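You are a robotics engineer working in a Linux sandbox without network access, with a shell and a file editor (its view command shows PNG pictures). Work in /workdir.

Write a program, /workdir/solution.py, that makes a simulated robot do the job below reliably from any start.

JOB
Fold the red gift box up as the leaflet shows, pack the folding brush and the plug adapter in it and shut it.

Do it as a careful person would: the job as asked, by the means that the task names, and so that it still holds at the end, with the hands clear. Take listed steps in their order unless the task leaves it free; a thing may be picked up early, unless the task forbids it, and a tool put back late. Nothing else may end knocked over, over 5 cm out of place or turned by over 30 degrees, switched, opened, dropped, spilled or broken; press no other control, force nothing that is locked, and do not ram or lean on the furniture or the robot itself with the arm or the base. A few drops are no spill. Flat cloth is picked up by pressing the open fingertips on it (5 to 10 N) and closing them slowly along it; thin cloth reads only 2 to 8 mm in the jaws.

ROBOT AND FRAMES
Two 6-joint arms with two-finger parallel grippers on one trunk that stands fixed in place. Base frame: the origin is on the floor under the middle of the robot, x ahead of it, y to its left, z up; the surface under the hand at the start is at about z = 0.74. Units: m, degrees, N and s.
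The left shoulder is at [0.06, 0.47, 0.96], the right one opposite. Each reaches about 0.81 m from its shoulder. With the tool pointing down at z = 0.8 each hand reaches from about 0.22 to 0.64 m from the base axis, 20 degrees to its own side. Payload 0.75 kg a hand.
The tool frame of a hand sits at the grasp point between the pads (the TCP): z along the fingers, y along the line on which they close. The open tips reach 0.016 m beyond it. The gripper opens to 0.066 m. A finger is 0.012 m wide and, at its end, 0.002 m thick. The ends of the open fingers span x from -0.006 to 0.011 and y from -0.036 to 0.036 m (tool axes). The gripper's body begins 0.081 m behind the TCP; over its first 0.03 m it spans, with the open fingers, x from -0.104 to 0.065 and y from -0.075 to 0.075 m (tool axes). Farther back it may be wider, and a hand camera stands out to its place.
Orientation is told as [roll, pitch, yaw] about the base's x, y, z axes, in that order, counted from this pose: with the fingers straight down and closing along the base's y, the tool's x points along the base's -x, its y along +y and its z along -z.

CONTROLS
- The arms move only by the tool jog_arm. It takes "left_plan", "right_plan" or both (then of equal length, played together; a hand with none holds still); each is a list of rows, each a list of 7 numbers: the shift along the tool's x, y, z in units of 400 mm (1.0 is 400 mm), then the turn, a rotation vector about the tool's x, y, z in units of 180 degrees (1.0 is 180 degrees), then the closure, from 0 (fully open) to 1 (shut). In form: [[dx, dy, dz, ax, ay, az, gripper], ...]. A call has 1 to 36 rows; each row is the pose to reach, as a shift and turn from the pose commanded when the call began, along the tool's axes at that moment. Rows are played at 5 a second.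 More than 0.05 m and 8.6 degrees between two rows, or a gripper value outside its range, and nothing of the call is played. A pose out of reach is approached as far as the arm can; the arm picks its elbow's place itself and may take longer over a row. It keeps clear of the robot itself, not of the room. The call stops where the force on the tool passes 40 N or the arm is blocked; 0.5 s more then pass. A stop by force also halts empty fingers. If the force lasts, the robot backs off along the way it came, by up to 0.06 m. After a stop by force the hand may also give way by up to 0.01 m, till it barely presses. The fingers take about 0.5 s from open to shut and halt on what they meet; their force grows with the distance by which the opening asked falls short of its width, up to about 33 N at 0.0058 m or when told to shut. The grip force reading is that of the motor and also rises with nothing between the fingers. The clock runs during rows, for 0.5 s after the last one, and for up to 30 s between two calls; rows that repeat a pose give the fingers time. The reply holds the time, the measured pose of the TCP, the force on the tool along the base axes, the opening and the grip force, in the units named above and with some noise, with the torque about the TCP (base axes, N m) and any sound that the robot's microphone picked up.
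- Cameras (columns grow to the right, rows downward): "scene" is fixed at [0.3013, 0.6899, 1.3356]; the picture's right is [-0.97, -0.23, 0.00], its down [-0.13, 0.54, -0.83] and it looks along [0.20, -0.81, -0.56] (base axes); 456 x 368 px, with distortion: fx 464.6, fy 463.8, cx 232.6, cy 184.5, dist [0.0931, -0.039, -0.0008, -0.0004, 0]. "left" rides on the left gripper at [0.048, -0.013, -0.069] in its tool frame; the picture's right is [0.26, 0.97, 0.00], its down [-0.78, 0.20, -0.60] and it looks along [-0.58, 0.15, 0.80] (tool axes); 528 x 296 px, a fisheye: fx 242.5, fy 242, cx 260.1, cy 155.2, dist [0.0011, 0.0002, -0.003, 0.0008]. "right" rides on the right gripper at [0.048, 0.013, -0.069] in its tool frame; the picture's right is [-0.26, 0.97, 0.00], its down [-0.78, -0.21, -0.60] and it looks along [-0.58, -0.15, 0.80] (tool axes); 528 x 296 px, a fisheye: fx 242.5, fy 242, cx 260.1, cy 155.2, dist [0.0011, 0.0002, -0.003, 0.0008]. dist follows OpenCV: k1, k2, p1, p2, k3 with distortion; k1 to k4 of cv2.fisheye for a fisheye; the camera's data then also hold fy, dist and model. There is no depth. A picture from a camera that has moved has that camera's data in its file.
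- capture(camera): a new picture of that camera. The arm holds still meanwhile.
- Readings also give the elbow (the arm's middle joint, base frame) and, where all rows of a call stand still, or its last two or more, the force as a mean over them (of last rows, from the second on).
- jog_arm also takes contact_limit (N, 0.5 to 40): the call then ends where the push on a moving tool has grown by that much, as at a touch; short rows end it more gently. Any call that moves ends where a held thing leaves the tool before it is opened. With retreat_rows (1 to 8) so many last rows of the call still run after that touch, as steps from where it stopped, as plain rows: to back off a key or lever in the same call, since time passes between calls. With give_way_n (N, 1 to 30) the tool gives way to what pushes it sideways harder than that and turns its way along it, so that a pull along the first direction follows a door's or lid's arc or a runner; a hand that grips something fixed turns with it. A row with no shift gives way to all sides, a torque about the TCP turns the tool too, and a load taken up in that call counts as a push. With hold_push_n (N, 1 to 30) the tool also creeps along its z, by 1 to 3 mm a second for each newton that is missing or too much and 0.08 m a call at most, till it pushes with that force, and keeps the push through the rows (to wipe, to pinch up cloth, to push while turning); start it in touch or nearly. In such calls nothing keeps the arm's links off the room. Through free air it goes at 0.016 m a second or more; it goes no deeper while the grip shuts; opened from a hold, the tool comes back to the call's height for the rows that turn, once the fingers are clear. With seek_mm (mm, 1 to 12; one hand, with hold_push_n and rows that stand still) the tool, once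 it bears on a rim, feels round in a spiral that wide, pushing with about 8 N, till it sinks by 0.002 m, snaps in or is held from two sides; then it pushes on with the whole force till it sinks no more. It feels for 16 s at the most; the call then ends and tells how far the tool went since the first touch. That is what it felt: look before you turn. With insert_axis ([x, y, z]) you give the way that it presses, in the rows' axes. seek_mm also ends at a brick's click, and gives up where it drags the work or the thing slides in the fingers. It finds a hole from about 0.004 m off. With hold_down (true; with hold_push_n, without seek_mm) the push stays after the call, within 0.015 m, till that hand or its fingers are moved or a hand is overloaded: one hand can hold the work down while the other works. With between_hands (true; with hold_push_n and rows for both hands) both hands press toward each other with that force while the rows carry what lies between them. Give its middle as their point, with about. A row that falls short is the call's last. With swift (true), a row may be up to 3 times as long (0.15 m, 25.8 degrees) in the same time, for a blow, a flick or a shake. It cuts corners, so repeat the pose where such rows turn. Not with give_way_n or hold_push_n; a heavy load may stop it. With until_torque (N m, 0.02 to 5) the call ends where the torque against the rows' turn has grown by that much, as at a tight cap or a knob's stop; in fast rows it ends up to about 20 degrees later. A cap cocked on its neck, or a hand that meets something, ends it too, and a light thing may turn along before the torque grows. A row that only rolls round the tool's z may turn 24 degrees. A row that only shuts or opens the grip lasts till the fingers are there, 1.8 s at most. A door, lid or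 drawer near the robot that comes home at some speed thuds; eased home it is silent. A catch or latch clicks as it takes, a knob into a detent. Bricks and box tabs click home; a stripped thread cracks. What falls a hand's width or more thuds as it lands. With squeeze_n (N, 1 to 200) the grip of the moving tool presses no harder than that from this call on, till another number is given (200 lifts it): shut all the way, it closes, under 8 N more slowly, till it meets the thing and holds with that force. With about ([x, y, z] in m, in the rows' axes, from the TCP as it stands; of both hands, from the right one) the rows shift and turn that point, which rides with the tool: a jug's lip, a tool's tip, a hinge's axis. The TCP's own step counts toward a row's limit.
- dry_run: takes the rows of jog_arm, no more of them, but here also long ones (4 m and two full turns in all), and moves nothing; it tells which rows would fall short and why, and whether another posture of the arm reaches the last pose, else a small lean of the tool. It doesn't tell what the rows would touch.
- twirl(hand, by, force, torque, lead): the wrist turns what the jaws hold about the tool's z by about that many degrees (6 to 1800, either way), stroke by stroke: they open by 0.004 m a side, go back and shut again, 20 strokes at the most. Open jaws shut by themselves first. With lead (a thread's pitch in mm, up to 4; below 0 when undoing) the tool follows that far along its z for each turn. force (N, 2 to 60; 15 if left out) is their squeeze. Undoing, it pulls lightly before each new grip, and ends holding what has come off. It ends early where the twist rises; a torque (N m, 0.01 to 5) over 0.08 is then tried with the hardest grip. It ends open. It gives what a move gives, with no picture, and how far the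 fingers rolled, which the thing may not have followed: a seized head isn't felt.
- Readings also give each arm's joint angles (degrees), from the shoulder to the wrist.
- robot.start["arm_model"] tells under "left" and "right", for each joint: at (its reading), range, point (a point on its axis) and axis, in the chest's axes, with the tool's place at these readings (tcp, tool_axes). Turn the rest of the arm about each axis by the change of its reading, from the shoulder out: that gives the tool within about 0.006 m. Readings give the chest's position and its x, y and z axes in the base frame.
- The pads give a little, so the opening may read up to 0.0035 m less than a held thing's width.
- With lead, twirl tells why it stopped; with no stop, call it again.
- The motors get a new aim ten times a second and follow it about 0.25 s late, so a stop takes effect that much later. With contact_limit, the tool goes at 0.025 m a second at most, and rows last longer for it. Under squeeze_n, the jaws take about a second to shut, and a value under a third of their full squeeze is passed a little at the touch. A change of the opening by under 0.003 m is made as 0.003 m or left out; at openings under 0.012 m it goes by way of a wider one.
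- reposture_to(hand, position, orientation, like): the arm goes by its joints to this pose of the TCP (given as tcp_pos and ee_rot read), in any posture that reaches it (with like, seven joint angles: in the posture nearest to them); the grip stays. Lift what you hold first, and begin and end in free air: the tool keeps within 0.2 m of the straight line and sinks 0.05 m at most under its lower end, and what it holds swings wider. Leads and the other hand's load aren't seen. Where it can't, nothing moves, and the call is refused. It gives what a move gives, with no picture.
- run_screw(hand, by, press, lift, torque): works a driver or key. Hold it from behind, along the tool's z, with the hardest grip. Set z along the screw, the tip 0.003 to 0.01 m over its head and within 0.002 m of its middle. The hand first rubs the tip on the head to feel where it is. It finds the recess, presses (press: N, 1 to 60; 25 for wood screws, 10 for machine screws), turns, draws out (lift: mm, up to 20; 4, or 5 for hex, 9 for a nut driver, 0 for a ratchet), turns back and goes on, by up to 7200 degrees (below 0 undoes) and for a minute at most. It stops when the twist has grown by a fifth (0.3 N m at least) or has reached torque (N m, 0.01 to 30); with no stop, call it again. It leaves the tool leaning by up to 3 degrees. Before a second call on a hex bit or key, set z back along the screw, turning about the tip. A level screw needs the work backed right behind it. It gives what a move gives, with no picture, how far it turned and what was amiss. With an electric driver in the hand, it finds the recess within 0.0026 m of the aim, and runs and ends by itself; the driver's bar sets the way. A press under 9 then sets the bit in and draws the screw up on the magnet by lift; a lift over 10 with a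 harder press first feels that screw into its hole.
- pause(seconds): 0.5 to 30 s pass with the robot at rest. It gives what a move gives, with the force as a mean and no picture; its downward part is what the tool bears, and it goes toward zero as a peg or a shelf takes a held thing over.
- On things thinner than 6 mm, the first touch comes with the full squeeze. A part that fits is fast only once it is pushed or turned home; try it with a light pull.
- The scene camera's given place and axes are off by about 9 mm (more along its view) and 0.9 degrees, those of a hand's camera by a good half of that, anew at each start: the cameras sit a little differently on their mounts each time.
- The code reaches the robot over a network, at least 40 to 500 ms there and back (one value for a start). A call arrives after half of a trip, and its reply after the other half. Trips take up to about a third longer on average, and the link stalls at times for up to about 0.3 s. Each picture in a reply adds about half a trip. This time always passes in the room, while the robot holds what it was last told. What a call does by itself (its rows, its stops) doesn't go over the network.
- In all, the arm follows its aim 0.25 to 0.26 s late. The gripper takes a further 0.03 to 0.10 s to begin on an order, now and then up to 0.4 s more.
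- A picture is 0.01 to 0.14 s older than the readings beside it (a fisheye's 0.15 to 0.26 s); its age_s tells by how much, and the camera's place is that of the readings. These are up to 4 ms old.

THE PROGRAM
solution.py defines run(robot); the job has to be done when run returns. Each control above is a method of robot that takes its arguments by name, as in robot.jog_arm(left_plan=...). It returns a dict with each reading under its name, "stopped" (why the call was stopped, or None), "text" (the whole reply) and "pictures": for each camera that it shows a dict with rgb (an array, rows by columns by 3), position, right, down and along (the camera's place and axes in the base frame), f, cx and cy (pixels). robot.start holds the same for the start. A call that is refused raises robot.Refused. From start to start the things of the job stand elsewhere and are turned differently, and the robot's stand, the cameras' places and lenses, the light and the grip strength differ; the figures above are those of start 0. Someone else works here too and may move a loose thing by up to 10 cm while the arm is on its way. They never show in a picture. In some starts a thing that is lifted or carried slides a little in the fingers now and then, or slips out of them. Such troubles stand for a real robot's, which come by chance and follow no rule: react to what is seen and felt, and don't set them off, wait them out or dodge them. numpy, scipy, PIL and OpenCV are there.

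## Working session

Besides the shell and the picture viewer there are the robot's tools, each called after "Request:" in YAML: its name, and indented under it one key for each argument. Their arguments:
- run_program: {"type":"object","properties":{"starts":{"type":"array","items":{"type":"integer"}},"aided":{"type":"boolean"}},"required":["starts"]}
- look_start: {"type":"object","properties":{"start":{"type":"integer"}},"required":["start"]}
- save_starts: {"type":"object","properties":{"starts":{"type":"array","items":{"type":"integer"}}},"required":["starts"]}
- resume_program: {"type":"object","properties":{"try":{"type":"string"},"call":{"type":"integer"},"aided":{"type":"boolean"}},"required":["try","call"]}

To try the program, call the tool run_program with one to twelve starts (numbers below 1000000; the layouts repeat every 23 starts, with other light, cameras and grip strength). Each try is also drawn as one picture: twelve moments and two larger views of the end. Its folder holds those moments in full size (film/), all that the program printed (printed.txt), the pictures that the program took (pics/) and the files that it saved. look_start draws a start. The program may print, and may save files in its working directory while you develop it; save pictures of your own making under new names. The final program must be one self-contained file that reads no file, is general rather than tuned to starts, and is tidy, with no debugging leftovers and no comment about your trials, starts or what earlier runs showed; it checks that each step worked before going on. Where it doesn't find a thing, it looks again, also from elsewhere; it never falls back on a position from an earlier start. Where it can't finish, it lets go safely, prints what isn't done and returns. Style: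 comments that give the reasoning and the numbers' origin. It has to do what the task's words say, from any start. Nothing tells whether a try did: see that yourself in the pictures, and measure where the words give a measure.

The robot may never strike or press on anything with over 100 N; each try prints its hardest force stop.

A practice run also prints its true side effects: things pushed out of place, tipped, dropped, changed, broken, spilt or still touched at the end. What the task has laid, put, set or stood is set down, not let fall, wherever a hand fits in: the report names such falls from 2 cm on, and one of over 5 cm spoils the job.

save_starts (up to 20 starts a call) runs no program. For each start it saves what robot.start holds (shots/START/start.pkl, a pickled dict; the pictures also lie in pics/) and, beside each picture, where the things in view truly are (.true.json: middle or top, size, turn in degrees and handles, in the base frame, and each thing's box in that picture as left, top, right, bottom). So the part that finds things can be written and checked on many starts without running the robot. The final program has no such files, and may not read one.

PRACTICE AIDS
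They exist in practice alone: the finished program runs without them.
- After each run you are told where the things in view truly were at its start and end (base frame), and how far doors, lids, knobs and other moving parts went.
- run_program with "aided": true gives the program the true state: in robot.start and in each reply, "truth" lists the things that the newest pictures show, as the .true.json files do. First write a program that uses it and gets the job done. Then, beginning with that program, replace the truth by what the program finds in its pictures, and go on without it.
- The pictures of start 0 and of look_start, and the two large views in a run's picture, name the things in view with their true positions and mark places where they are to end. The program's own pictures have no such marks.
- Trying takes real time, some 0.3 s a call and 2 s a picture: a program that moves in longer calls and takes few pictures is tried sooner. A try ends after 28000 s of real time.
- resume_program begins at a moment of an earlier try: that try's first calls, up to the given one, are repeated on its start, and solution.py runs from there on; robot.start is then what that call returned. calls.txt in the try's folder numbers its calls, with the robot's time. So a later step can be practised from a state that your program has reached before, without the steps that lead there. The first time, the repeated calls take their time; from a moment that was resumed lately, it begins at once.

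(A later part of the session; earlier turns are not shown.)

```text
start 943000: the program ran to its end; ended at 1714 s after 914 calls; force stops 0; side effects: none; picture: runs/142_start943000/film.png
truly, at the start (base frame, m): red gift box middle [0.3, -0.108, 0.741], turned -17.0 degrees; folding brush middle [0.602, 0.066, 0.75], turned 158.0 degrees; red gift box inside top [0.3, -0.107, 0.743], turned -17.0 degrees; plug adapter middle [0.5, -0.222, 0.751], turned -4.0 degrees; lamp lens middle [0.437, 0.635, 0.753], turned -90.0 degrees; small roller middle [0.437, 0.759, 0.771], turned -90.0 degrees; heat dial middle [0.437, 0.696, 0.748], turned -50.0 degrees; medium roller middle [0.509, 0.634, 0.771], turned -90.0 degrees; small roller middle [0.509, 0.696, 0.771], turned -90.0 degrees; red gift box right front ear middle [0.388, -0.231, 0.741], turned to -0.0 degrees (shut 90.0, open 0.0); medium roller middle [0.509, 0.759, 0.771], turned -90.0 degrees; air baffle middle [0.47, 0.535, 0.752], turned -90.0 degrees; large roller middle [0.581, 0.634, 0.771], turned -90.0 degrees; large roller middle [0.581, 0.696, 0.771], turned -90.0 degrees; pin tub middle [0.427, 0.842, 0.757], turned -90.0 degrees; red gift box right side middle [0.415, -0.143, 0.741], turned to -0.0 degrees (shut 90.0, open 0.0)
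truly, at the end (base frame, m): red gift box right back ear middle [0.34, 0.122, 0.77], turned to 89.5 degrees (shut 90.0, open 0.0); red gift box left lid wing middle [0.37, -0.036, 0.777], turned to 88.2 degrees (shut 90.0, open 0.0); red gift box right lid wing middle [0.403, 0.136, 0.777], turned to 88.2 degrees (shut 90.0, open 0.0); red gift box left side middle [0.374, -0.041, 0.77], turned to 89.5 degrees (shut 90.0, open 0.0); red gift box left back ear middle [0.317, 0.0, 0.77], turned to 89.5 degrees (shut 90.0, open 0.0); red gift box lid middle [0.384, 0.051, 0.798], turned to 92.7 degrees (shut 90.0, open 0.0); red gift box back wall middle [0.324, 0.062, 0.77], turned to 87.8 degrees (shut 90.0, open 0.0); red gift box right side middle [0.408, 0.139, 0.77], turned to 89.6 degrees (shut 90.0, open 0.0); red gift box wall top middle [0.453, 0.037, 0.799], turned to 81.6 degrees (shut 90.0, open 0.0); short finger middle [0.465, 0.195, 0.76], turned -90.0 degrees; long finger middle [0.465, 0.245, 0.766], turned -90.0 degrees; red gift box inner wall middle [0.449, 0.038, 0.771], turned to 97.6 degrees (shut 90.0, open 0.0); red gift box front wall middle [0.456, 0.037, 0.77], turned to 89.6 degrees (shut 90.0, open 0.0); long finger middle [0.515, 0.195, 0.766], turned -90.0 degrees; short finger middle [0.515, 0.245, 0.76], turned -90.0 degrees; long finger middle [0.565, 0.195, 0.766], turned -90.0 degrees
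truly, parts that move: red gift box right front ear turns from 90 (shut) to 0 (open) degrees: -0 at the start, -34.7 to 149.7 on the way, 89.6 at the end; red gift box right side turns from 90 (shut) to 0 (open) degrees: -0 at the start, -0 to 150.5 on the way, 89.6 at the end; red gift box front wall turns from 90 (shut) to 0 (open) degrees: -0 at the start, -1.7 to 90.5 on the way, 89.6 at the end; red gift box wall top turns from 90 (shut) to 0 (open) degrees: -0 at the start, -0.2 to 98.5 on the way, 81.6 at the end; red gift box left front ear turns from 90 (shut) to 0 (open) degrees: -0 at the start, -27.9 to 149 on the way, 89.6 at the end; red gift box inner wall turns from 90 (shut) to 0 (open) degrees: -0 at the start, -0 to 109 on the way, 97.6 at the end; red gift box left side turns from 90 (shut) to 0 (open) degrees: -0 at the start, -0 to 148.6 on the way, 89.5 at the end; red gift box left lid wing turns from 90 (shut) to 0 (open) degrees: 0 at the start, 0 to 136.5 on the way, 88.2 at the end
Starting the step over: the box cannot be got to where the next step is within reach.
The box is folded, packed and shut.
```

```bash
cd /workdir && python mont.py 142 && ls && wc -l solution.py && cmp solution.py final_v5.py
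```

```text
cal1.pkl
cal5.pkl
cal6.pkl
d.txt
dev.py
devlib.py
devrun.py
dg.sh
draw.py
e.py
ed.py
ex_sv.py
exp.py
exp2.py
exp3.py
exp4.py
exp_chain.py
exp_drop.py
exp_pre.py
exp_r.py
exp_wings.py
explib.py
f1.txt
f2.txt
fake.py
final_v1.py
final_v2.py
final_v3.py
final_v4.py
final_v5.py
fk.sh
full.py
lg.sh
lib.py
m1.txt
m2.txt
m3.txt
m4.txt
m5.txt
mc.py
mc2.py
mc3.py
mk.sh
mont.png
mont.py
off1.py
old
old2
opt.json
pics
resume.pkl
rs.py
runs
seq.png
seq.py
seq2.py
seqA.png
seqB.png
seq_a.png
seq_b.png
sh.sh
shots
sm.sh
solution.py
src
src_v1
src_v2
src_v3
src_v4
src_v5
st.sh
start0
surveys.pkl
t.png
t.py
t1.py
t10.py
t2.py
t3.py
t4.py
t5.py
t6.py
t7.py
t8.py
t9.py
t_cl0.py
t_cl1.py
t_cl2.py
t_g.py
t_g2.py
t_ortho.py
t_tk.py
tk.py
v
2548 solution.py
```

View /workdir/mont.png

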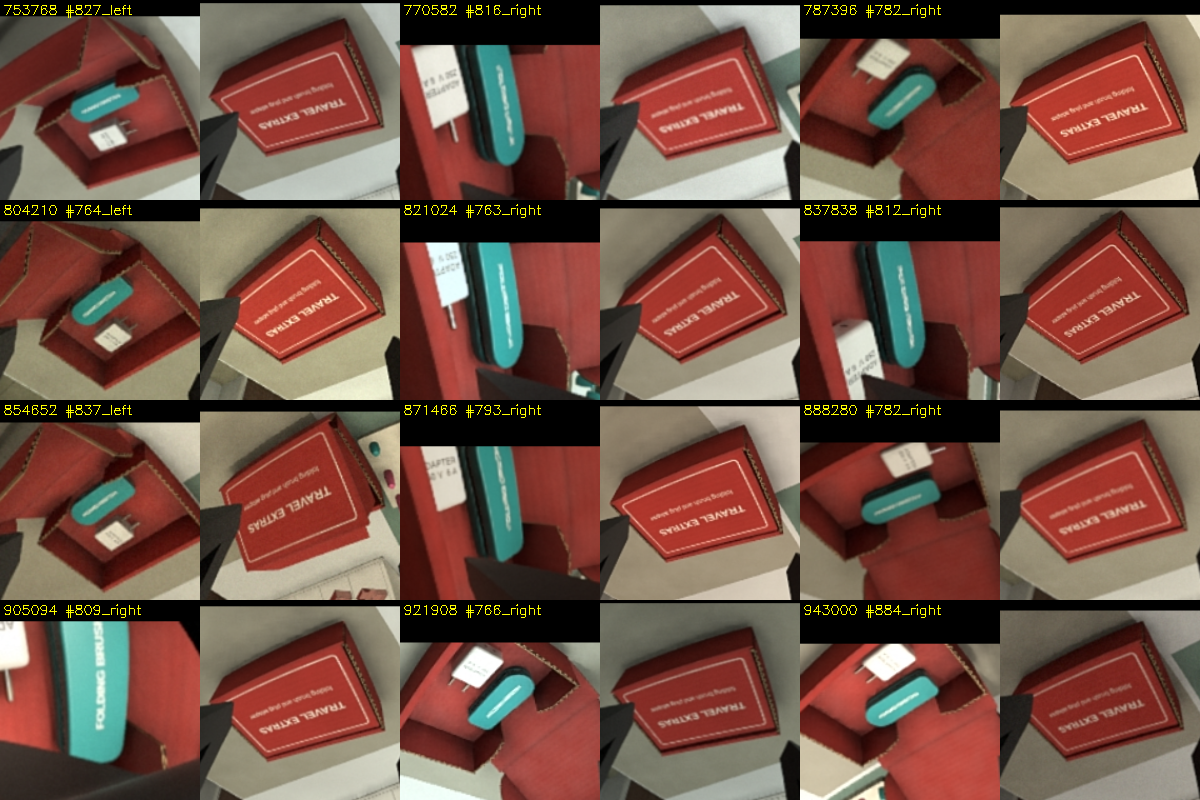

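```bash
cd /workdir && cat src/shut.py && ls runs | grep 142 && cat runs/142_start854652/printed.txt | tail -40
```

```text
# ---------------------------------------------------------------- shutting

def two_tips(one, other, ahead, spin):
    """The hand with its fingertips at two places, pointing as near to `ahead` as they allow."""
    y = unit(one - other) * spin
    z = unit(ahead - y * (ahead @ y))
    return pose(np.transpose([np.cross(y, z), y, z]), (one + other) / 2) @ FINGERTIP


def on_flap(box, x, reach, off=0):
    """A place on the flap's outer face, `reach` mm from its crease."""
    return box.point("flap", x, PANELS["flap"].distance + reach, -off)


def on_lid(box, x, reach, off=0):
    return box.point("lid", x, PANELS["lid"].distance + reach, -off)


def over_corner(box, spin, back, lid, gap=18):
    """The nearly shut fingers astride the outer corner between lid and flap."""
    slope, flap = back + lid - 90, box["flap"] + 5
    roll = np.clip(slope + flap / 2, 40, 80)
    reach = min(20 + max(0, flap - 60) / 6, gap * np.sin(np.radians(roll - slope)) / np.sin(np.radians(flap)))
    tip = on_flap(box.but(back=back, lid=lid, flap=flap), 0, reach)
    return straddle(pose(p=tip) @ turn(2, 90), roll - 90, gap, spin)


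def crease_lid(bench, _):
    """Bend the lid's crease a little, so that it and not the back wall gives when the lid is shut.

    One hand clamps the front wall. The other leads the lid's end round, which keeps the box from tipping.
    The farther the crease has been bent, the softer it is.
    """
    box, bend = bench.box, min(30 + 4 * bench.failures, 50)
    keys = [(box["back"] - 10, 0), (65, 0), (88, 0), (90, 18), (90, bend), (45, 14)]

    def path(spin, keys):
        return np.array([over_corner(box, spin, *key) for key in keys])

    # Leaning out by 42 degrees, the clamp stays clear of the flap.
    clamps = [straddle(move(0, -63, 50) @ turn(2, -90), -42, 24, spin, -12) for spin in SPINS]
    arm, spin, hold = bench.station([Way(spin, path(spin, keys), 18) for spin in SPINS],
                                    [Way(None, np.array([T @ move(0, 0, -35), T]), 26) for T in clamps])
    holder = bench.other(arm)
    bench.approach(holder, hold.poses[0], 36)
    bench.work(holder, hold.poses[1])
    if bench.grip(holder, holder.goal, 8, push=1) < 5:
        raise Trouble("the front wall was missed")
    bench.approach(arm, path(spin, keys)[0], 18)
    bench.expect(back=45, lid=17)
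    bench.lid_bend = bend
    bench.work(arm, *path(spin, steps(keys[:4], 6)))
    bench.work(arm, *path(spin, steps(keys[3:5], 6)), hold=SET)
    bench.work(arm, *path(spin, steps(keys[4:], 10)))
    bench.leave(arm)
    bench.park(arm)
    bench.release(holder, 44)
    bench.leave(holder)


def at_wing(box, side, soft, back, lid, out, up=0, gap=64):
    """One fingertip `up` mm off the place where it pushes the lid; the other on a wing's back, `out` mm off upright.

    A stiff lid is pushed by its flap: that force slants down, so the box hardly slides. A lid with a
    soft crease would buckle under it, and is pushed on its own back, by a hand that leans clear of the flap.
    """
    box, across = box.but(back=back, lid=lid), (86 + out - 47.5) / 1000
    if soft:
        upper, along, lean = on_lid(box, side * 47.5, 97, up + 2), 78, np.interp(back + lid, (90, 145), (-0.35, 0.26))
    else:
        upper, along, lean = on_flap(box, side * 47.5, 8, up), 88, 0.26
    toward = unit((on_lid(box, 0, along, -37.5) - upper) * (0, 1, 1))
    lower = upper + side * across * X + toward * np.sqrt((gap / 1000) ** 2 - across ** 2)
    return two_tips(upper, lower, np.array([-0.97 * side, lean, -0.8]), -side)


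def at_back(box, lid, up=0, out=0, gap=60):
    """One fingertip keeps the lid from rising past that angle; the other backs the box against the tucking."""
    upper = on_lid(box.but(back=90, lid=lid), -ASIDE, 53)
    behind = 0.0665 - upper[1]
    lower = upper + (0, behind, -np.sqrt((gap / 1000) ** 2 - behind ** 2))
    ahead = 0.94 * np.cross(unit(lower - upper), X) + 0.34 * X
    return move(0, out, up) @ two_tips(upper, lower, ahead, -1) @ move(0, 0, -1.5)


def at_flap(box, lid, flap, over, reach, gap, off=0):
    """One fingertip on the flap's back and the other `over` mm above the lid."""
    box = box.but(back=90, lid=lid, flap=flap)
    lower, frame = on_flap(box, ASIDE, reach, off), box.frames()["lid"]
    rise = np.clip((apply(inv(frame), lower)[2] * 1000 + over) / gap, -1, 1)
    upper = lower - gap / 1000 * (rise * frame[:3, 2] + np.sqrt(1 - rise ** 2) * frame[:3, 1])
    ahead = 0.88 * np.cross(unit(upper - lower), X) - 0.47 * X
    return move(0, 0, 2.8) @ two_tips(upper, lower, ahead, 1)


# Back wall, lid and the wings' play, for a stiff and for a soft lid: the wings are pressed in
# before they reach the sides, and let go once they are between them.
WINGS_IN = [(60, 27, 22), (70, 35, 22), (70, 35, 0), (78, 45, 0), (86, 54, 0), (89, 60, 0), (90, 63, 5), (90, 63, 22)]
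SOFT_IN = [(60, 38, 22), (70, 42, 22), (70, 42, 0), (78, 48, 0), (86, 54, 0), (89, 56, 0), (90, 59, 7), (90, 63, 22)]
# Lid, flap, the upper finger's height, the lower one's place and the opening. The flap's edge meets the
# front wall with the lid at 67 degrees, and passes behind it if the flap is bent by over 105 then. It is
# led 20 degrees farther, since arm and box give way; the fingers close in to keep the pad off its crease.
FLAP_IN = [(60, 70, 15, 33, 62), (60, 95, 5, 33, 62), (60, 117, 2, 33, 56), (60, 130, 1, 33, 42),
           (63, 127, 0, 33, 42), (66, 123, 0, 33, 42), (71, 115, 0, 28, 42)]
ASIDE = 9                         # mm off the middle for each hand: enough to pass, too little to turn the box
DRIFT = 18                        # mm by which the lid may draw the box along as it is brought over
SOFTENED = 42                     # bent farther than this, the lid's crease gives before the back wall's does


def tuck_lid(bench, _):
    """Both hands bring the lid over with its wings pressed in; then one holds it and one tucks the flap."""
    box, soft = bench.box, bench.lid_bend > SOFTENED
    wings_in = box["back"] > 72 and box["lid"] > 42
    keys = [(box["back"] - 10, box["lid"], 22), (box["back"], box["lid"], 22), *(SOFT_IN if soft else WINGS_IN)]
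    keys = keys[-1:] if wings_in else keys
    # If the flap's edge has landed on the front wall, the lid is already lower than the keys begin.
    low, bent = np.clip(box["back"] + box["lid"] - 90, 60, 70), min(box["flap"], 88)
    flap_keys = [(low, bent, np.interp(bent, (55, 70), (25, 12)), 33, 62)]
    flap_keys += [(max(lid, low), flap, *rest) for lid, flap, *rest in FLAP_IN if flap > bent]

    def cup(side, keys, up=0):
        return np.array([at_wing(box, side, soft, *key, up) for key in keys])

    def course(side, ending):
        """A hand's whole way; the end of it also for a box that the lid has drawn along."""
        ending = np.array([*cup(side, keys[-1:], 25), *ending])
        return np.array([*cup(side, keys), *ending, *move(0, -DRIFT * (not wings_in), 0) @ ending[::-1]])

    tucking = [at_flap(box, *flap_keys[0], off=5), *(at_flap(box, *key) for key in flap_keys)]
    backing = [at_back(box, low + 2, 30, 15), at_back(box, low + 2, 5, 12), at_back(box, low + 2), at_back(box, 86)]
    tucker = bench.station([Way(None, course(1, tucking), 64, slice(0))], [Way(None, course(-1, backing), 64)])[0]
    backer = bench.other(tucker)
    if not wings_in:
        bench.approach(tucker, cup(1, keys)[0], 64)
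        bench.approach(backer, cup(-1, keys)[0], 64)
        bench.expect(back=90, lid=63, **dict.fromkeys(WINGS, 90))
        bench.lid_bend = keys[-1][1]
        for k in range(len(keys) - 1):
            bench.together([(arm, arm.ik(bench.box.pose @ cup(side, steps(keys[k:k + 2], 7))), None, 0.0)
                            for side, arm in ((1, tucker), (-1, backer))], hold=1)
        bench.work(backer, *cup(-1, keys[-1:], 25))
    bench.approach(backer, backing[0], 60)
    bench.expect(back=90, lid=low + 3)
    if not wings_in:
        bench.glance(backer, shift=DRIFT / 2.5)
    bench.work(backer, *backing[1:3], step=0.005, hold=1)
    if (backer.now - backer.goal)[2, 3] > 0.008:
        raise Trouble("the finger did not get behind the box")
    if not wings_in:
        bench.work(tucker, *cup(1, keys[-1:], 25))
    bench.approach(tucker, tucking[0], 62)
    bench.expect(lid=84, flap=92)
    inward = bench.box.pose[:3, 1]
    for start, end in zip(flap_keys, flap_keys[1:]):
        push = 2 * inward * (end[1] > 80) - 3 * Z * (end[2] < 1)
        leg = steps([start, end], 5)
        joints = tucker.ik(bench.box.pose @ np.array([at_flap(box, *key) for key in leg]))
        bench.play(tucker, joints, gap=leg[:, -1], push=push, hold=1)
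    # The flap's edge is only 10 mm down yet: the lid would spring up with the finger that leaves it.
    bench.work(backer, at_back(box, 73), step=0.003, push=2, hold=1)
    away = pose(p=0.01 * (Z - inward)) @ tucker.goal
    bench.go(tucker, away, move(0, 0, 25) @ away, step=0.005, gap=62)
    bench.leave(tucker)
    bench.work(backer, *(at_back(box, lid) for lid in np.linspace(75, 86, 6)), push=3, hold=3)
    bench.leave(backer, bench.box.pose @ at_back(box, 86, 45, 22))


def press_lid(bench, _):
    """Push the lid level with shut fingertips near its front edge."""
    box = bench.box

    def at(heading, lid):
        return pressing(1000 * on_lid(box.but(lid=lid), 0, 108), heading, 20, 0, 0)

    start, level = box["lid"] - 12, 180.5 - box["back"]
    arm, heading, _ = bench.station([Way(heading, np.array([at(heading, start), at(heading, level)]), 0)
                                     for heading in range(0, 360, 30)])
    bench.approach(arm, at(heading, start), 0)
    bench.expect(lid=level, flap=90)
    bench.work(arm, *(at(heading, lid) for lid in np.linspace(start, level, 14)), push=1 + bench.failures, hold=SET)
    bench.leave(arm)
142_start753768
142_start770582
142_start787396
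142_start804210
142_start821024
142_start837838
142_start854652
142_start871466
142_start888280
142_start905094
142_start921908
142_start943000
Starting the step over: the finger did not get behind the box.
Starting the step over: the finger did not get behind the box.
Starting the step over: the finger did not get behind the box.
Starting the step over: the left arm cannot follow its path.
Starting the step over: the finger did not get behind the box.
Starting the step over: the box cannot be taken hold of to move it.
Starting the step over: the box cannot be taken hold of to move it.
Starting the step over: the box cannot be taken hold of to move it.
Starting the step over: the box cannot be taken hold of to move it.
Giving up: it did not work with: flap, lid. Not done: tuck the wings and the flap in; press the lid flush.
```

```bash
cd /workdir && wc -l src/* && cat seq.py && ls runs/142_start854652 && ls runs/142_start854652/pics | tail -60 | tr '\n' ' ' && tail -130 runs/142_start854652/calls.txt | cut -c1-150
```

```text
   267 src/arm.py
   254 src/bench.py
   110 src/box.py
    71 src/calibrate.py
   342 src/fold.py
   135 src/geo.py
   127 src/items.py
    35 src/main.py
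   356 src/pack.py
    74 src/room.py
    54 src/shape.py
   183 src/shut.py
   317 src/station.py
   223 src/vision.py
  2548 total
import sys,glob,numpy as np,cv2,os
d,a,b=sys.argv[1],int(sys.argv[2]),int(sys.argv[3])
P=sorted([p for p in glob.glob('runs/'+d+'/pics/*.png') if a<=int(os.path.basename(p).split('_')[0])<=b],key=lambda p:int(os.path.basename(p).split('_')[0]))
T=[]
for p in P[:24]:
    im=cv2.resize(cv2.imread(p),(320,180)); cv2.putText(im,os.path.basename(p)[:-4],(3,14),0,.45,(0,255,255),1); T.append(im)
while len(T)%4: T.append(T[0]*0)
cv2.imwrite('seq.png',np.vstack([np.hstack(T[i:i+4]) for i in range(0,len(T),4)])); print(len(P))
calls.txt
film
film.png
pics
printed.txt
solution.py
827_left.json 827_left.png 837_left.json 837_left.png 838_right.json 838_right.png 842_left.json 842_left.png 861_right.json 861_right.png 884_left.json 884_left.png 885_right.json 885_right.png 889_right.json 889_right.png 897_left.json 897_left.png 898_right.json 898_right.png 902_right.json 902_right.png 911_left.json 911_left.png 912_right.json 912_right.png 916_right.json 916_right.png 923_left.json 923_left.png 924_right.json 924_right.png 928_right.json 928_right.png 951_left.json 951_left.png 952_right.json 952_right.png 956_right.json 956_right.png 963_left.json 963_left.png 964_right.json 964_right.png 967_left.json 967_left.png 968_right.json 968_right.png 969_left.json 969_left.png 970_right.json 970_right.png 971_left.json 971_left.png 972_right.json 972_right.png 973_left.json 973_left.png 974_right.json 974_right.png 781 1508.9 s capture
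782 1511.4 s jog_arm
783 1512.3 s reposture_to
784 1514.4 s jog_arm
785 1516.7 s jog_arm
786 1519.1 s jog_arm
787 1521.4 s jog_arm
788 1524.2 s jog_arm
789 1526.5 s jog_arm
790 1528.9 s jog_arm
791 1531.3 s jog_arm
792 1533.6 s jog_arm
793 1536.0 s jog_arm
794 1537.1 s jog_arm
795 1538.8 s jog_arm
796 1543.1 s jog_arm
797 1544.0 s reposture_to
798 1546.3 s jog_arm
799 1546.5 s capture
800 1549.6 s jog_arm
801 1550.7 s jog_arm
802 1552.3 s jog_arm
803 1555.8 s jog_arm
804 1556.7 s reposture_to
805 1558.4 s jog_arm
806 1560.4 s jog_arm
807 1562.3 s jog_arm
808 1564.7 s jog_arm
809 1566.6 s jog_arm
810 1569.0 s jog_arm
811 1571.0 s jog_arm
812 1572.9 s jog_arm
813 1574.4 s jog_arm
814 1576.9 s jog_arm
815 1578.2 s jog_arm
816 1580.7 s jog_arm
817 1582.2 s jog_arm
818 1584.4 s jog_arm
819 1585.3 s reposture_to
820 1590.7 s jog_arm
821 1591.6 s reposture_to
822 1591.8 s capture
823 1592.1 s capture
824 1595.4 s jog_arm
825 1596.3 s reposture_to
826 1598.0 s jog_arm
827 1598.2 s capture
828 1601.2 s jog_arm
829 1603.1 s jog_arm
830 1604.4 s jog_arm
831 1605.8 s jog_arm
832 1608.3 s jog_arm
833 1609.2 s reposture_to
834 1609.4 s capture
835 1609.8 s capture
836 1612.8 s jog_arm
837 1613.7 s reposture_to
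838 1615.5 s jog_arm
839 1615.7 s capture
840 1618.6 s jog_arm
841 1620.7 s jog_arm
842 1622.0 s jog_arm
843 1623.3 s jog_arm
844 1625.9 s jog_arm
845 1626.8 s reposture_to
846 1628.0 s jog_arm
847 1628.9 s reposture_to
848 1629.1 s capture
849 1629.4 s capture
850 1632.5 s jog_arm
851 1633.4 s reposture_to
852 1635.1 s jog_arm
853 1635.3 s capture
854 1638.3 s jog_arm
855 1640.5 s jog_arm
856 1641.8 s jog_arm
857 1643.1 s jog_arm
858 1645.6 s jog_arm
859 1646.5 s reposture_to
860 1646.8 s capture
861 1647.1 s capture
862 1650.1 s jog_arm
863 1651.0 s reposture_to
864 1652.9 s jog_arm
865 1653.1 s capture
866 1656.1 s jog_arm
867 1661.3 s jog_arm
868 1662.2 s reposture_to
869 1663.9 s jog_arm
870 1665.8 s jog_arm
871 1667.7 s jog_arm
872 1669.7 s jog_arm
873 1671.6 s jog_arm
874 1673.5 s jog_arm
875 1675.4 s jog_arm
876 1676.9 s jog_arm
877 1679.4 s jog_arm
878 1681.3 s jog_arm
879 1682.5 s jog_arm
880 1684.4 s jog_arm
881 1685.7 s jog_arm
882 1687.0 s jog_arm
883 1689.4 s jog_arm
884 1690.3 s reposture_to
885 1695.4 s jog_arm
886 1696.3 s reposture_to
887 1696.5 s capture
888 1696.9 s capture
889 1700.0 s jog_arm
890 1700.9 s reposture_to
891 1702.7 s jog_arm
892 1702.8 s capture
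893 1705.8 s jog_arm
894 1708.1 s jog_arm
895 1709.4 s jog_arm
896 1710.8 s jog_arm
897 1713.3 s jog_arm
898 1714.2 s reposture_to
899 1714.5 s capture
900 1714.8 s capture
901 1716.8 s jog_arm
902 1717.7 s reposture_to
903 1717.9 s capture
904 1718.2 s capture
905 1719.2 s capture
906 1719.5 s capture
907 1720.5 s capture
908 1720.8 s capture
909 1721.8 s capture
910 1722.1 s capture
```

```bash
cd /workdir && python seq.py 142_start854652 826 974 && cat src/bench.py src/main.py && cat exp.py
```

```text
30


# --------------------------------------------------------------- the bench

class Bench(Body):
    """The robot, with what it knows of the box and the room."""

    def __init__(self, robot):
        super().__init__(robot)
        self.box = None
        self.loose = {}           # creases that were bent since the last look, with their angles before
        self.items = {}           # poses by name of those seen on the table
        self.boxed = {}           # the same, in the box's frame, of those that lie in it
        self.fallen = set()       # the names of those that have slipped out of the fingers
        self.laid = set()         # and of those that the fingers have set down in the box
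        self.lid_bend = 0         # how far the lid's crease has been bent
        self.failures = 0         # how often the present step has been tried in vain
        self.edge = -1.0          # y of the table's right edge
        # Until the table has been surveyed, anything on its far half may be 0.1 m high.
        self.standing = standing_points(0.1 * (CELLS[..., 0] > 0.55))

    def other(self, arm):
        return self.arms[1 - self.arms.index(arm)]

    def lying(self):
        return [item for item in ITEMS if item.name in self.items]

    def scenery(self, *without):
        """Points on what lies and stands around the box."""
        return np.vstack([self.standing] + [item_points(item, self.items[item.name])
                                            for item in self.lying() if item not in without])

    def things(self, arm):
        """Points on all that this arm must not hit."""
        other = self.other(arm)
        card = [apply(self.box.pose, self.box.points())] if self.box else []
        return np.vstack(card + [self.scenery()] + other.parts(other.q, other.gap))

    def route(self, arm, goal, gap, least=8):
        """A way that passes things by that much (mm): straight out, across by the joints, straight in."""
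        things = self.things(arm)
        limit = min(-2, arm.slack(arm.aim[None]) - 0.5)       # an arm at its limits must still get away

        def exits(T, gap):
            for back, up in ((0, 0), (0, 50), (50, 0), (50, 50), (0, 110), (90, 0), (60, 110), (0, 170)):
                end = move(0, 0, up) @ T @ move(0, 0, -back)
                q = arm.ik(polyline([T, end], 0.015, 5))
                if arm.slack(q[1:]) > limit:
                    room = arm.clearance(q, gap, things)
                    if room.min() > min(room[0], least) - 1.5:
                        yield back + up, end, q[-1]

        ways = product(exits(arm.goal, arm.gap), list(exits(goal, gap)), (0, 70, 150, 160, 240, 320))
        best = least, None
        for (out, start, q0), (back, _, q1), rise in sorted(ways, key=lambda w: w[0][0] + w[1][0] + w[2]):
            middle = (q0 + q1) / 2
            if rise > 150:        # a stretched arm gets higher only by swinging up from the shoulder
                middle[1] -= rise / 1000
            else:
                middle = arm.ik(move(0, 0, rise) @ arm.fk(middle))
            q = np.vstack([np.linspace(q0, middle, 14), np.linspace(middle, q1, 14)])
            if not arm.slack(q) > limit:
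                continue
            lowest = 1000 * (apply(arm.fk(q), hand_points(gap))[..., 2].min() - TABLE)
            room = min(arm.clearance(q, max(gap, arm.gap), things).min(), lowest + 10)
            if room > best[0]:
                best = room, ([start] if out else [], [middle, q1] if rise else [q1], [goal] if back else [])
            if room > 25:
                break
        return best[1]

    def reach(self, arm, goal, gap=None):
        """Bring the hand to a true pose, clear of everything; without a gap, its grip stays."""
        width = arm.gap if gap is None else gap
        way = self.route(arm, goal, width)
        if not way and self.send_away(self.other(arm)):
            way = self.route(arm, goal, width)
        if not (way := way or self.route(arm, goal, width, least=3)):
            raise Trouble(f"the {arm.hand} arm has no free way")
        out, across, back = way
        if out:
            self.go(arm, *out)
        self.swing(arm, *across, gap=gap)
        self.sync(arm, arm.aim)
        if back:
            self.go(arm, *back, hold=1)

    # ---- looking

    def view(self, arm=None):
        pic = self.picture(arm)
        camera = arm.camera(pic["q"]) if arm else camera_pose(pic)
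        # Of its own arm, a camera has only the fingers and their rail before it.
        parts = [part for each in self.arms for part in each.parts(each.q, each.gap)[:3 if each is arm else None]]
        return View(pic, camera, STAND_PARTS + parts)

    def aim_camera(self, arm, target, distance=340, slope=40, veer=0):
        """Put the hand's camera that far (mm) from the target, looking down on it from its own side."""
        gap = 66 if arm.empty else arm.gap
        changes = sorted(product((0, 50, 100, 160), (0, -12, 12, -24, 24), (0, -20, 20, -40, 40)),
                         key=lambda c: c[0] / 3 + abs(c[1]) + abs(c[2]) * 0.7)
        for last_resort in (False, True):
            things = self.things(arm)
            for farther, steeper, aside in changes:
                # The clear part of the picture lies about 21 degrees off the fingers' axis.
                T = (pose(p=target) @ turn(2, arm.heading(target) + veer + aside) @ turn(1, -slope - steeper)
                     @ move(0, 0, distance + farther) @ turn(1, 21) @ DOWN @ move(-48, 0, 69))
                q = arm.ik(T)[None]
                if arm.slack(q) > 5 and arm.clearance(q, gap, things)[0] > 40:
                    if apart(T, arm.goal)[0] > 0.03 or apart(T, arm.goal)[1] > 8 or gap > arm.gap + 5:
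                        self.reach(arm, T, None if arm.load else gap)
                    return
            if last_resort or not self.send_away(self.other(arm)):
                raise Trouble(f"the {arm.hand} hand has no place to look from")

    def overview(self, veer=0):
        """Both hands stand back and look at the box."""
        points = apply(self.box.pose, self.box.points())
        target = (points.min(0) + points.max(0)) / 2
        for arm in sorted(self.arms, key=lambda arm: np.linalg.norm(arm.goal[:3, 3] - target)):
            self.aim_camera(arm, target, veer=veer * np.sign(arm.shoulder[1]))
        return [self.view(arm) for arm in self.arms]

    def park(self, arm):
        """Out of the other arm's way."""
        side = np.sign(arm.shoulder[1])
        self.reach(arm, move(350, 380 * side, 1020) @ turn(2, -30 * side) @ DOWN)

    def send_away(self, arm):
        """Park an arm unless it is at work, and tell whether it was. The other one stays put meanwhile."""
        other = self.other(arm)
        if arm.busy:
            return False
        busy, other.busy = other.busy, True
        try:
            self.park(arm)
        finally:
            other.busy = busy
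        return True

    def expect(self, **angles):
        """Take it that creases now stand at these angles, until the next look."""
        self.loose = {name: self.box[name] for name in angles} | self.loose
        self.box = self.box.but(**angles)

    def look(self):
        """See where the box is and how its loose creases stand; if that fails, from other sides too."""
        for veer in (0, -30, 25):
            views = self.overview(veer)
            box = see_box(views, self.box, self.loose)
            # If that fits badly, the box may have been moved, or the creases may have stayed as they were.
            for guess in [self.box] + [self.box.but(**self.loose)] * bool(self.loose):
                if mismatch(views, box) > 0.015:
                    bent = [name for name in PANELS if self.box[name]]
                    again = see_box(views, search_box(views, guess, 140, 48)[0], bent)
                    box = min(box, again, key=lambda box: mismatch(views, box))
            if mismatch(views, box) < 0.04:
                # Red on red, the double wall's inside is hardly seen; but the tabs leave it no choice.
                self.box, self.loose = box.but(rim=82, inner=98) if box.locked else box, {}
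                return
        raise Trouble("the box does not look as it should")

    def glance(self, arm, shift=3.5):
        """A last look from just over the work: it takes out what is left of this arm's errors (about `shift` mm)."""
        views = [self.view(arm)]
        box = see_box(views, self.box, self.loose, shift)
        if mismatch(views, box) < 0.1 and 1000 * apart(box.pose, self.box.pose)[0] < 4 * shift:
            self.box = box
        elif self.failures < 3:   # once three full looks have found it in between, they count for more
            raise Trouble("the box is not where it was")

    def find_blank(self, veer):
        """Search the scene picture and, if that isn't enough, the hands' pictures from more and more places."""
        def search(views):
            # By area the blank is much the same end for end, so its edges tell which way round it lies.
            found = [search_box(views, Box(x=380, y=-80, yaw=yaw), 300, 42) for yaw in (0, 90, 180, -90)]
            return max(found, key=lambda entry: sum(locate_camera(view, entry[0])[2] for view in views))

        views = [self.view()]
        for y in (None, 0, -200, 200):
            if y is not None:
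                for arm in self.arms:
                    self.aim_camera(arm, mm(380, y, 740), distance=400)
                views += [self.view(arm) for arm in self.arms] + [self.view()]
            box, share = search(views)
            if share > 0.35:
                self.box = box
                self.box, share = search(views + self.overview(veer))
                if share > 0.45:
                    return
        raise Trouble("the flat box was not found")

    def calibrate(self):
        """Find the blank and the arms' errors; anew if the blank was moved meanwhile."""
        for arm in self.arms:
            self.sync(arm, arm.q)
        for attempt, veer in enumerate((0, -30, 25, 0)):
            self.find_blank(veer)
            sights, views = {arm: [] for arm in self.arms}, []

            def note(view):
                sight = sight_of(view, self.box)
                views.append(view)
                if sight:
                    sights[view.pic["arm"]].append(sight)
                    self.box, good = fit_errors(sights, self.box)
                    return good

            for view in self.overview():
                note(view)
            for arm in self.arms:
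                self.park(self.other(arm))
                pic = views[self.arms.index(arm)].pic
                for q in telling_postures(arm, pic, self.box, self.things(arm), 10, attempt):
                    if self.route(arm, arm.fk(q), 66):
                        self.reach(arm, arm.fk(q), 66)
                        note(self.view(arm))
            last = self.overview()
            good = [note(view) for view in last][-1]
            for view in views:
                view.camera = view.pic["arm"].camera(view.pic["q"])
            before, after = (see_box(pair, self.box) for pair in (views[:2], last))
            shift, angle = apart(before.pose, after.pose)
            if good and min(good) >= 9 and shift < 0.003 and angle < 1:
                return views
        raise Trouble("the arms could not be calibrated")

    def sweep(self, x):
        """Pictures of a strip across the table, x mm ahead."""
        views = []
        for arm in self.arms:
            side = np.sign(arm.shoulder[1])
            for y in (-190, -40, 110, 260):
                self.aim_camera(arm, mm(x, side * y, 740), distance=310, slope=35)
                views.append(self.view(arm))
        return views

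    def note_item(self, item, views, allowed=True):
        """Search the table as far as the hands get. Gives the item as it lies, or None."""
        x, y, _ = np.moveaxis(CELLS, -1, 0)
        allowed = allowed & (x > 0.15) & (x < 0.73) & (y > self.edge) & (y < 0.5) & (distance_map(self.standing) > 12)
        kinds = KINDS[item.name][:None if item.name in self.fallen else 1]
        T, score, item = max(((*find_item(kind, views, allowed), kind) for kind in kinds), key=lambda entry: entry[1])
        if score > item.least:
            self.items[item.name] = T
            return item

    def survey(self, views):
        """Learn where the table ends and what is on it."""
        views = views[-2:] + self.sweep(580)
        self.edge = table_edge(views, self.box)
        self.standing = standing_points(neighbour_heights(views))
        for item in ITEMS:
            self.note_item(item, views)


# ----------------------------------------------------------------- the job

def stages(bench):
    """The leaflet's steps: what is to be done, by which step, to what, and how it shows to be done."""
    def past(angle):
        return lambda name: bench.box[name] > angle

    return [("raise the sides", raise_panel, SIDES, past(55)),
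            ("set the sides upright", overbend_side, SIDES, past(78)),
            ("fold the ears in", fold_ear, EARS, past(65)),
            ("crease the front wall", crease_front, ["front"], past(15)),
            ("raise it and roll the inner wall over", roll_inner_wall, ["front"], past(84)),
            ("press its tabs home", press_tabs, ["tabs"], lambda _: bench.clicks >= TABS),
            ("raise the lid's wings", raise_panel, WINGS, past(50)),
            ("raise the flap and the back wall", raise_back, ["back"], past(25)),
            ("pack the brush and the adapter", pack_item, list(KINDS), lambda name: packed(bench, name)),
            ("crease the lid", crease_lid, ["lid"], past(12)),
            ("tuck the wings and the flap in", tuck_lid, ["flap", "lid", *WINGS], past(80)),
            ("press the lid flush", press_lid, ["lid"], lambda _: bench.box["back"] + bench.box["lid"] > 178.5)]


def run(robot):
    bench = Worker(robot)
    todo = stages(bench)
    try:
        bench.survey(bench.calibrate())
        while todo:
            bench.persist(*todo[0][1:])
            todo.pop(0)
        print("The box is folded, packed and shut.")
    except Exception as trouble:  # whatever has gone wrong, the hands must let go
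        bench.back_off()
        print(f"Giving up: {trouble}. Not done: {'; '.join(stage[0] for stage in todo)}.")
import json
OPT=json.load(open('/workdir/opt.json'))
def truth_item(b,name):
    for t in b.seen:
        if t['name']==name: return t
_drag=nudge
def nudge(b,item,arm,G,path,**kw):
    print('DRAG',arm.hand,'G',np.round(G[:3,3]*1000),'z',np.round(G[:3,2]*10),'y',np.round(G[:3,1]*10),'path',path[0][:3,3]*1000,path[-1][:3,3]*1000)
    b.mark('drag')
    _tg=b.together
    def tg(*a,**k):
        _tg(*a,**k); t=truth_item(b,item.name)
        P=apply(arm.now,np.array([[3,s*arm.gap/2,16] for s in(1,-1)])/1000)*1000
        print('   ',b.calls,'tips',P[0],P[1],'off',(arm.now-arm.goal)[:3,3]*1000,'F',arm.force,'item',t and (np.array(t['centre'])*1000,t['yaw']))
    b.together=tg
    try: _drag(b,item,arm,G,path,**kw)
    finally: del b.together
    b.ndrag=getattr(b,'ndrag',0)+1
    if b.ndrag>=9: raise RuntimeError('enough')
def body(b,resumed):
    b.failures=0; chain(b,resumed,9)
def body(b,resumed):
    for a in b.arms: a.update(b.robot.start); a.closure=0.0; a.aim=a.q; a.busy=False
    for a in b.arms: b.sync(a,a.q)
    b.seen=b.robot.start.get('truth',b.seen); b._tb=None
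    v=[b.view(a) for a in b.arms]
    b.box=b.box.but(**{k:b.true[k] for k in ('x','y','yaw')}); b.look()
    b.failures=0; chain(b,True,9)
def setup(b,it,x,y,yaw,out):
    it=locate(b,it); T=b.items[it.name]; goal=move(x,y,740)@turn(2,yaw)
    if it is BRUSH and apart(T,goal)[1]>90: goal=goal@turn(2,180)
    for _ in range(2):
        T=b.items[it.name]; path=polyline([T,goal],.012,4); best=(0,)
        if apart(T,goal)[0]<.012 and apart(T,goal)[1]<12: break
        g=FAR_GRASPS; things=with_box(b,b.scenery(it))
        for arm in b.arms:
            for k in reachable(arm,T,g,things,3,60):
                q=arm.ik(down_onto(path@g[k])); ok=(arm.slack(q)>2); n=np.argmin(np.r_[ok,False])
                if n>best[0]: best=(n,arm,g[k])
        if best[0]<3: break
        slide(b,it,best[1],best[2],path[:best[0]]); locate(b,it)
    if out:
        T=b.items[it.name]; G=pushes(it,T,out[1]); path=polyline([T,pose(p=turn(2,out[1])[:3,0]*out[0]/1000)@T],.012,4)
        arm,k=max(((arm,k) for arm in b.arms for k in reachable(arm,T,G,with_box(b,b.scenery(it)),3,40)),key=lambda e:e[0].slack(e[0].ik(path@G[e[1]])))
        _drag(b,it,arm,G[k],path); locate(b,it)
    t=truth_item(b,it.name); print('SETUP',t and (np.array(t['centre'])*1000,t['yaw']))
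_sl=slide
def slide(b,item,arm,G,path):
    print('SLIDE',arm.hand,'G',np.round(G[:3,3]*1000),np.round(G[:3,2]*10),path[0][:2,3]*1000,path[-1][:2,3]*1000); _sl(b,item,arm,G,path)
    t=truth_item(b,item.name); print('   ->',t and (np.array(t['centre'])*1000,t['yaw']))
def body(b,resumed):
    for a in b.arms: a.update(b.robot.start); a.closure=0.0; a.aim=a.q; a.busy=False
    for a in b.arms: b.sync(a,a.q)
    b.seen=b.robot.start.get('truth',b.seen); b._tb=None
    v=[b.view(a) for a in b.arms]
    b.box=b.box.but(**{k:b.true[k] for k in ('x','y','yaw')}); b.look(); b.failures=0
    for k,*a in OPT.get('setup',[]): setup(b,ITEMS[k],*a)
    print('GO'); chain(b,True,9)
_setup=setup
def setup(b,it,*a):
    if it is BRUSH: it=locate(b,it); fetch(b,it,fitting_grasps(b,it)); locate(b,it); fetch(b,it,fitting_grasps(b,it)) if not packing_ways(b,it,fitting_grasps(b,it)) else 0
    _setup(b,it,*a)
_ps=plan_slide; NP=[0]
def plan_slide(b,it,things,wanted,grasps=FAR_GRASPS,way=None):
    if OPT.get('push') and it.name==ADAPTER.name and not way and NP[0]<OPT['push']: return None
    r=_ps(b,it,things,wanted,grasps,way); NP[0]+=bool(r and way and it.name==ADAPTER.name); return r
_pi=pack_item
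def pack_item(b,names): _pi(b,names[::-1] if OPT.get('rev') else names)
```

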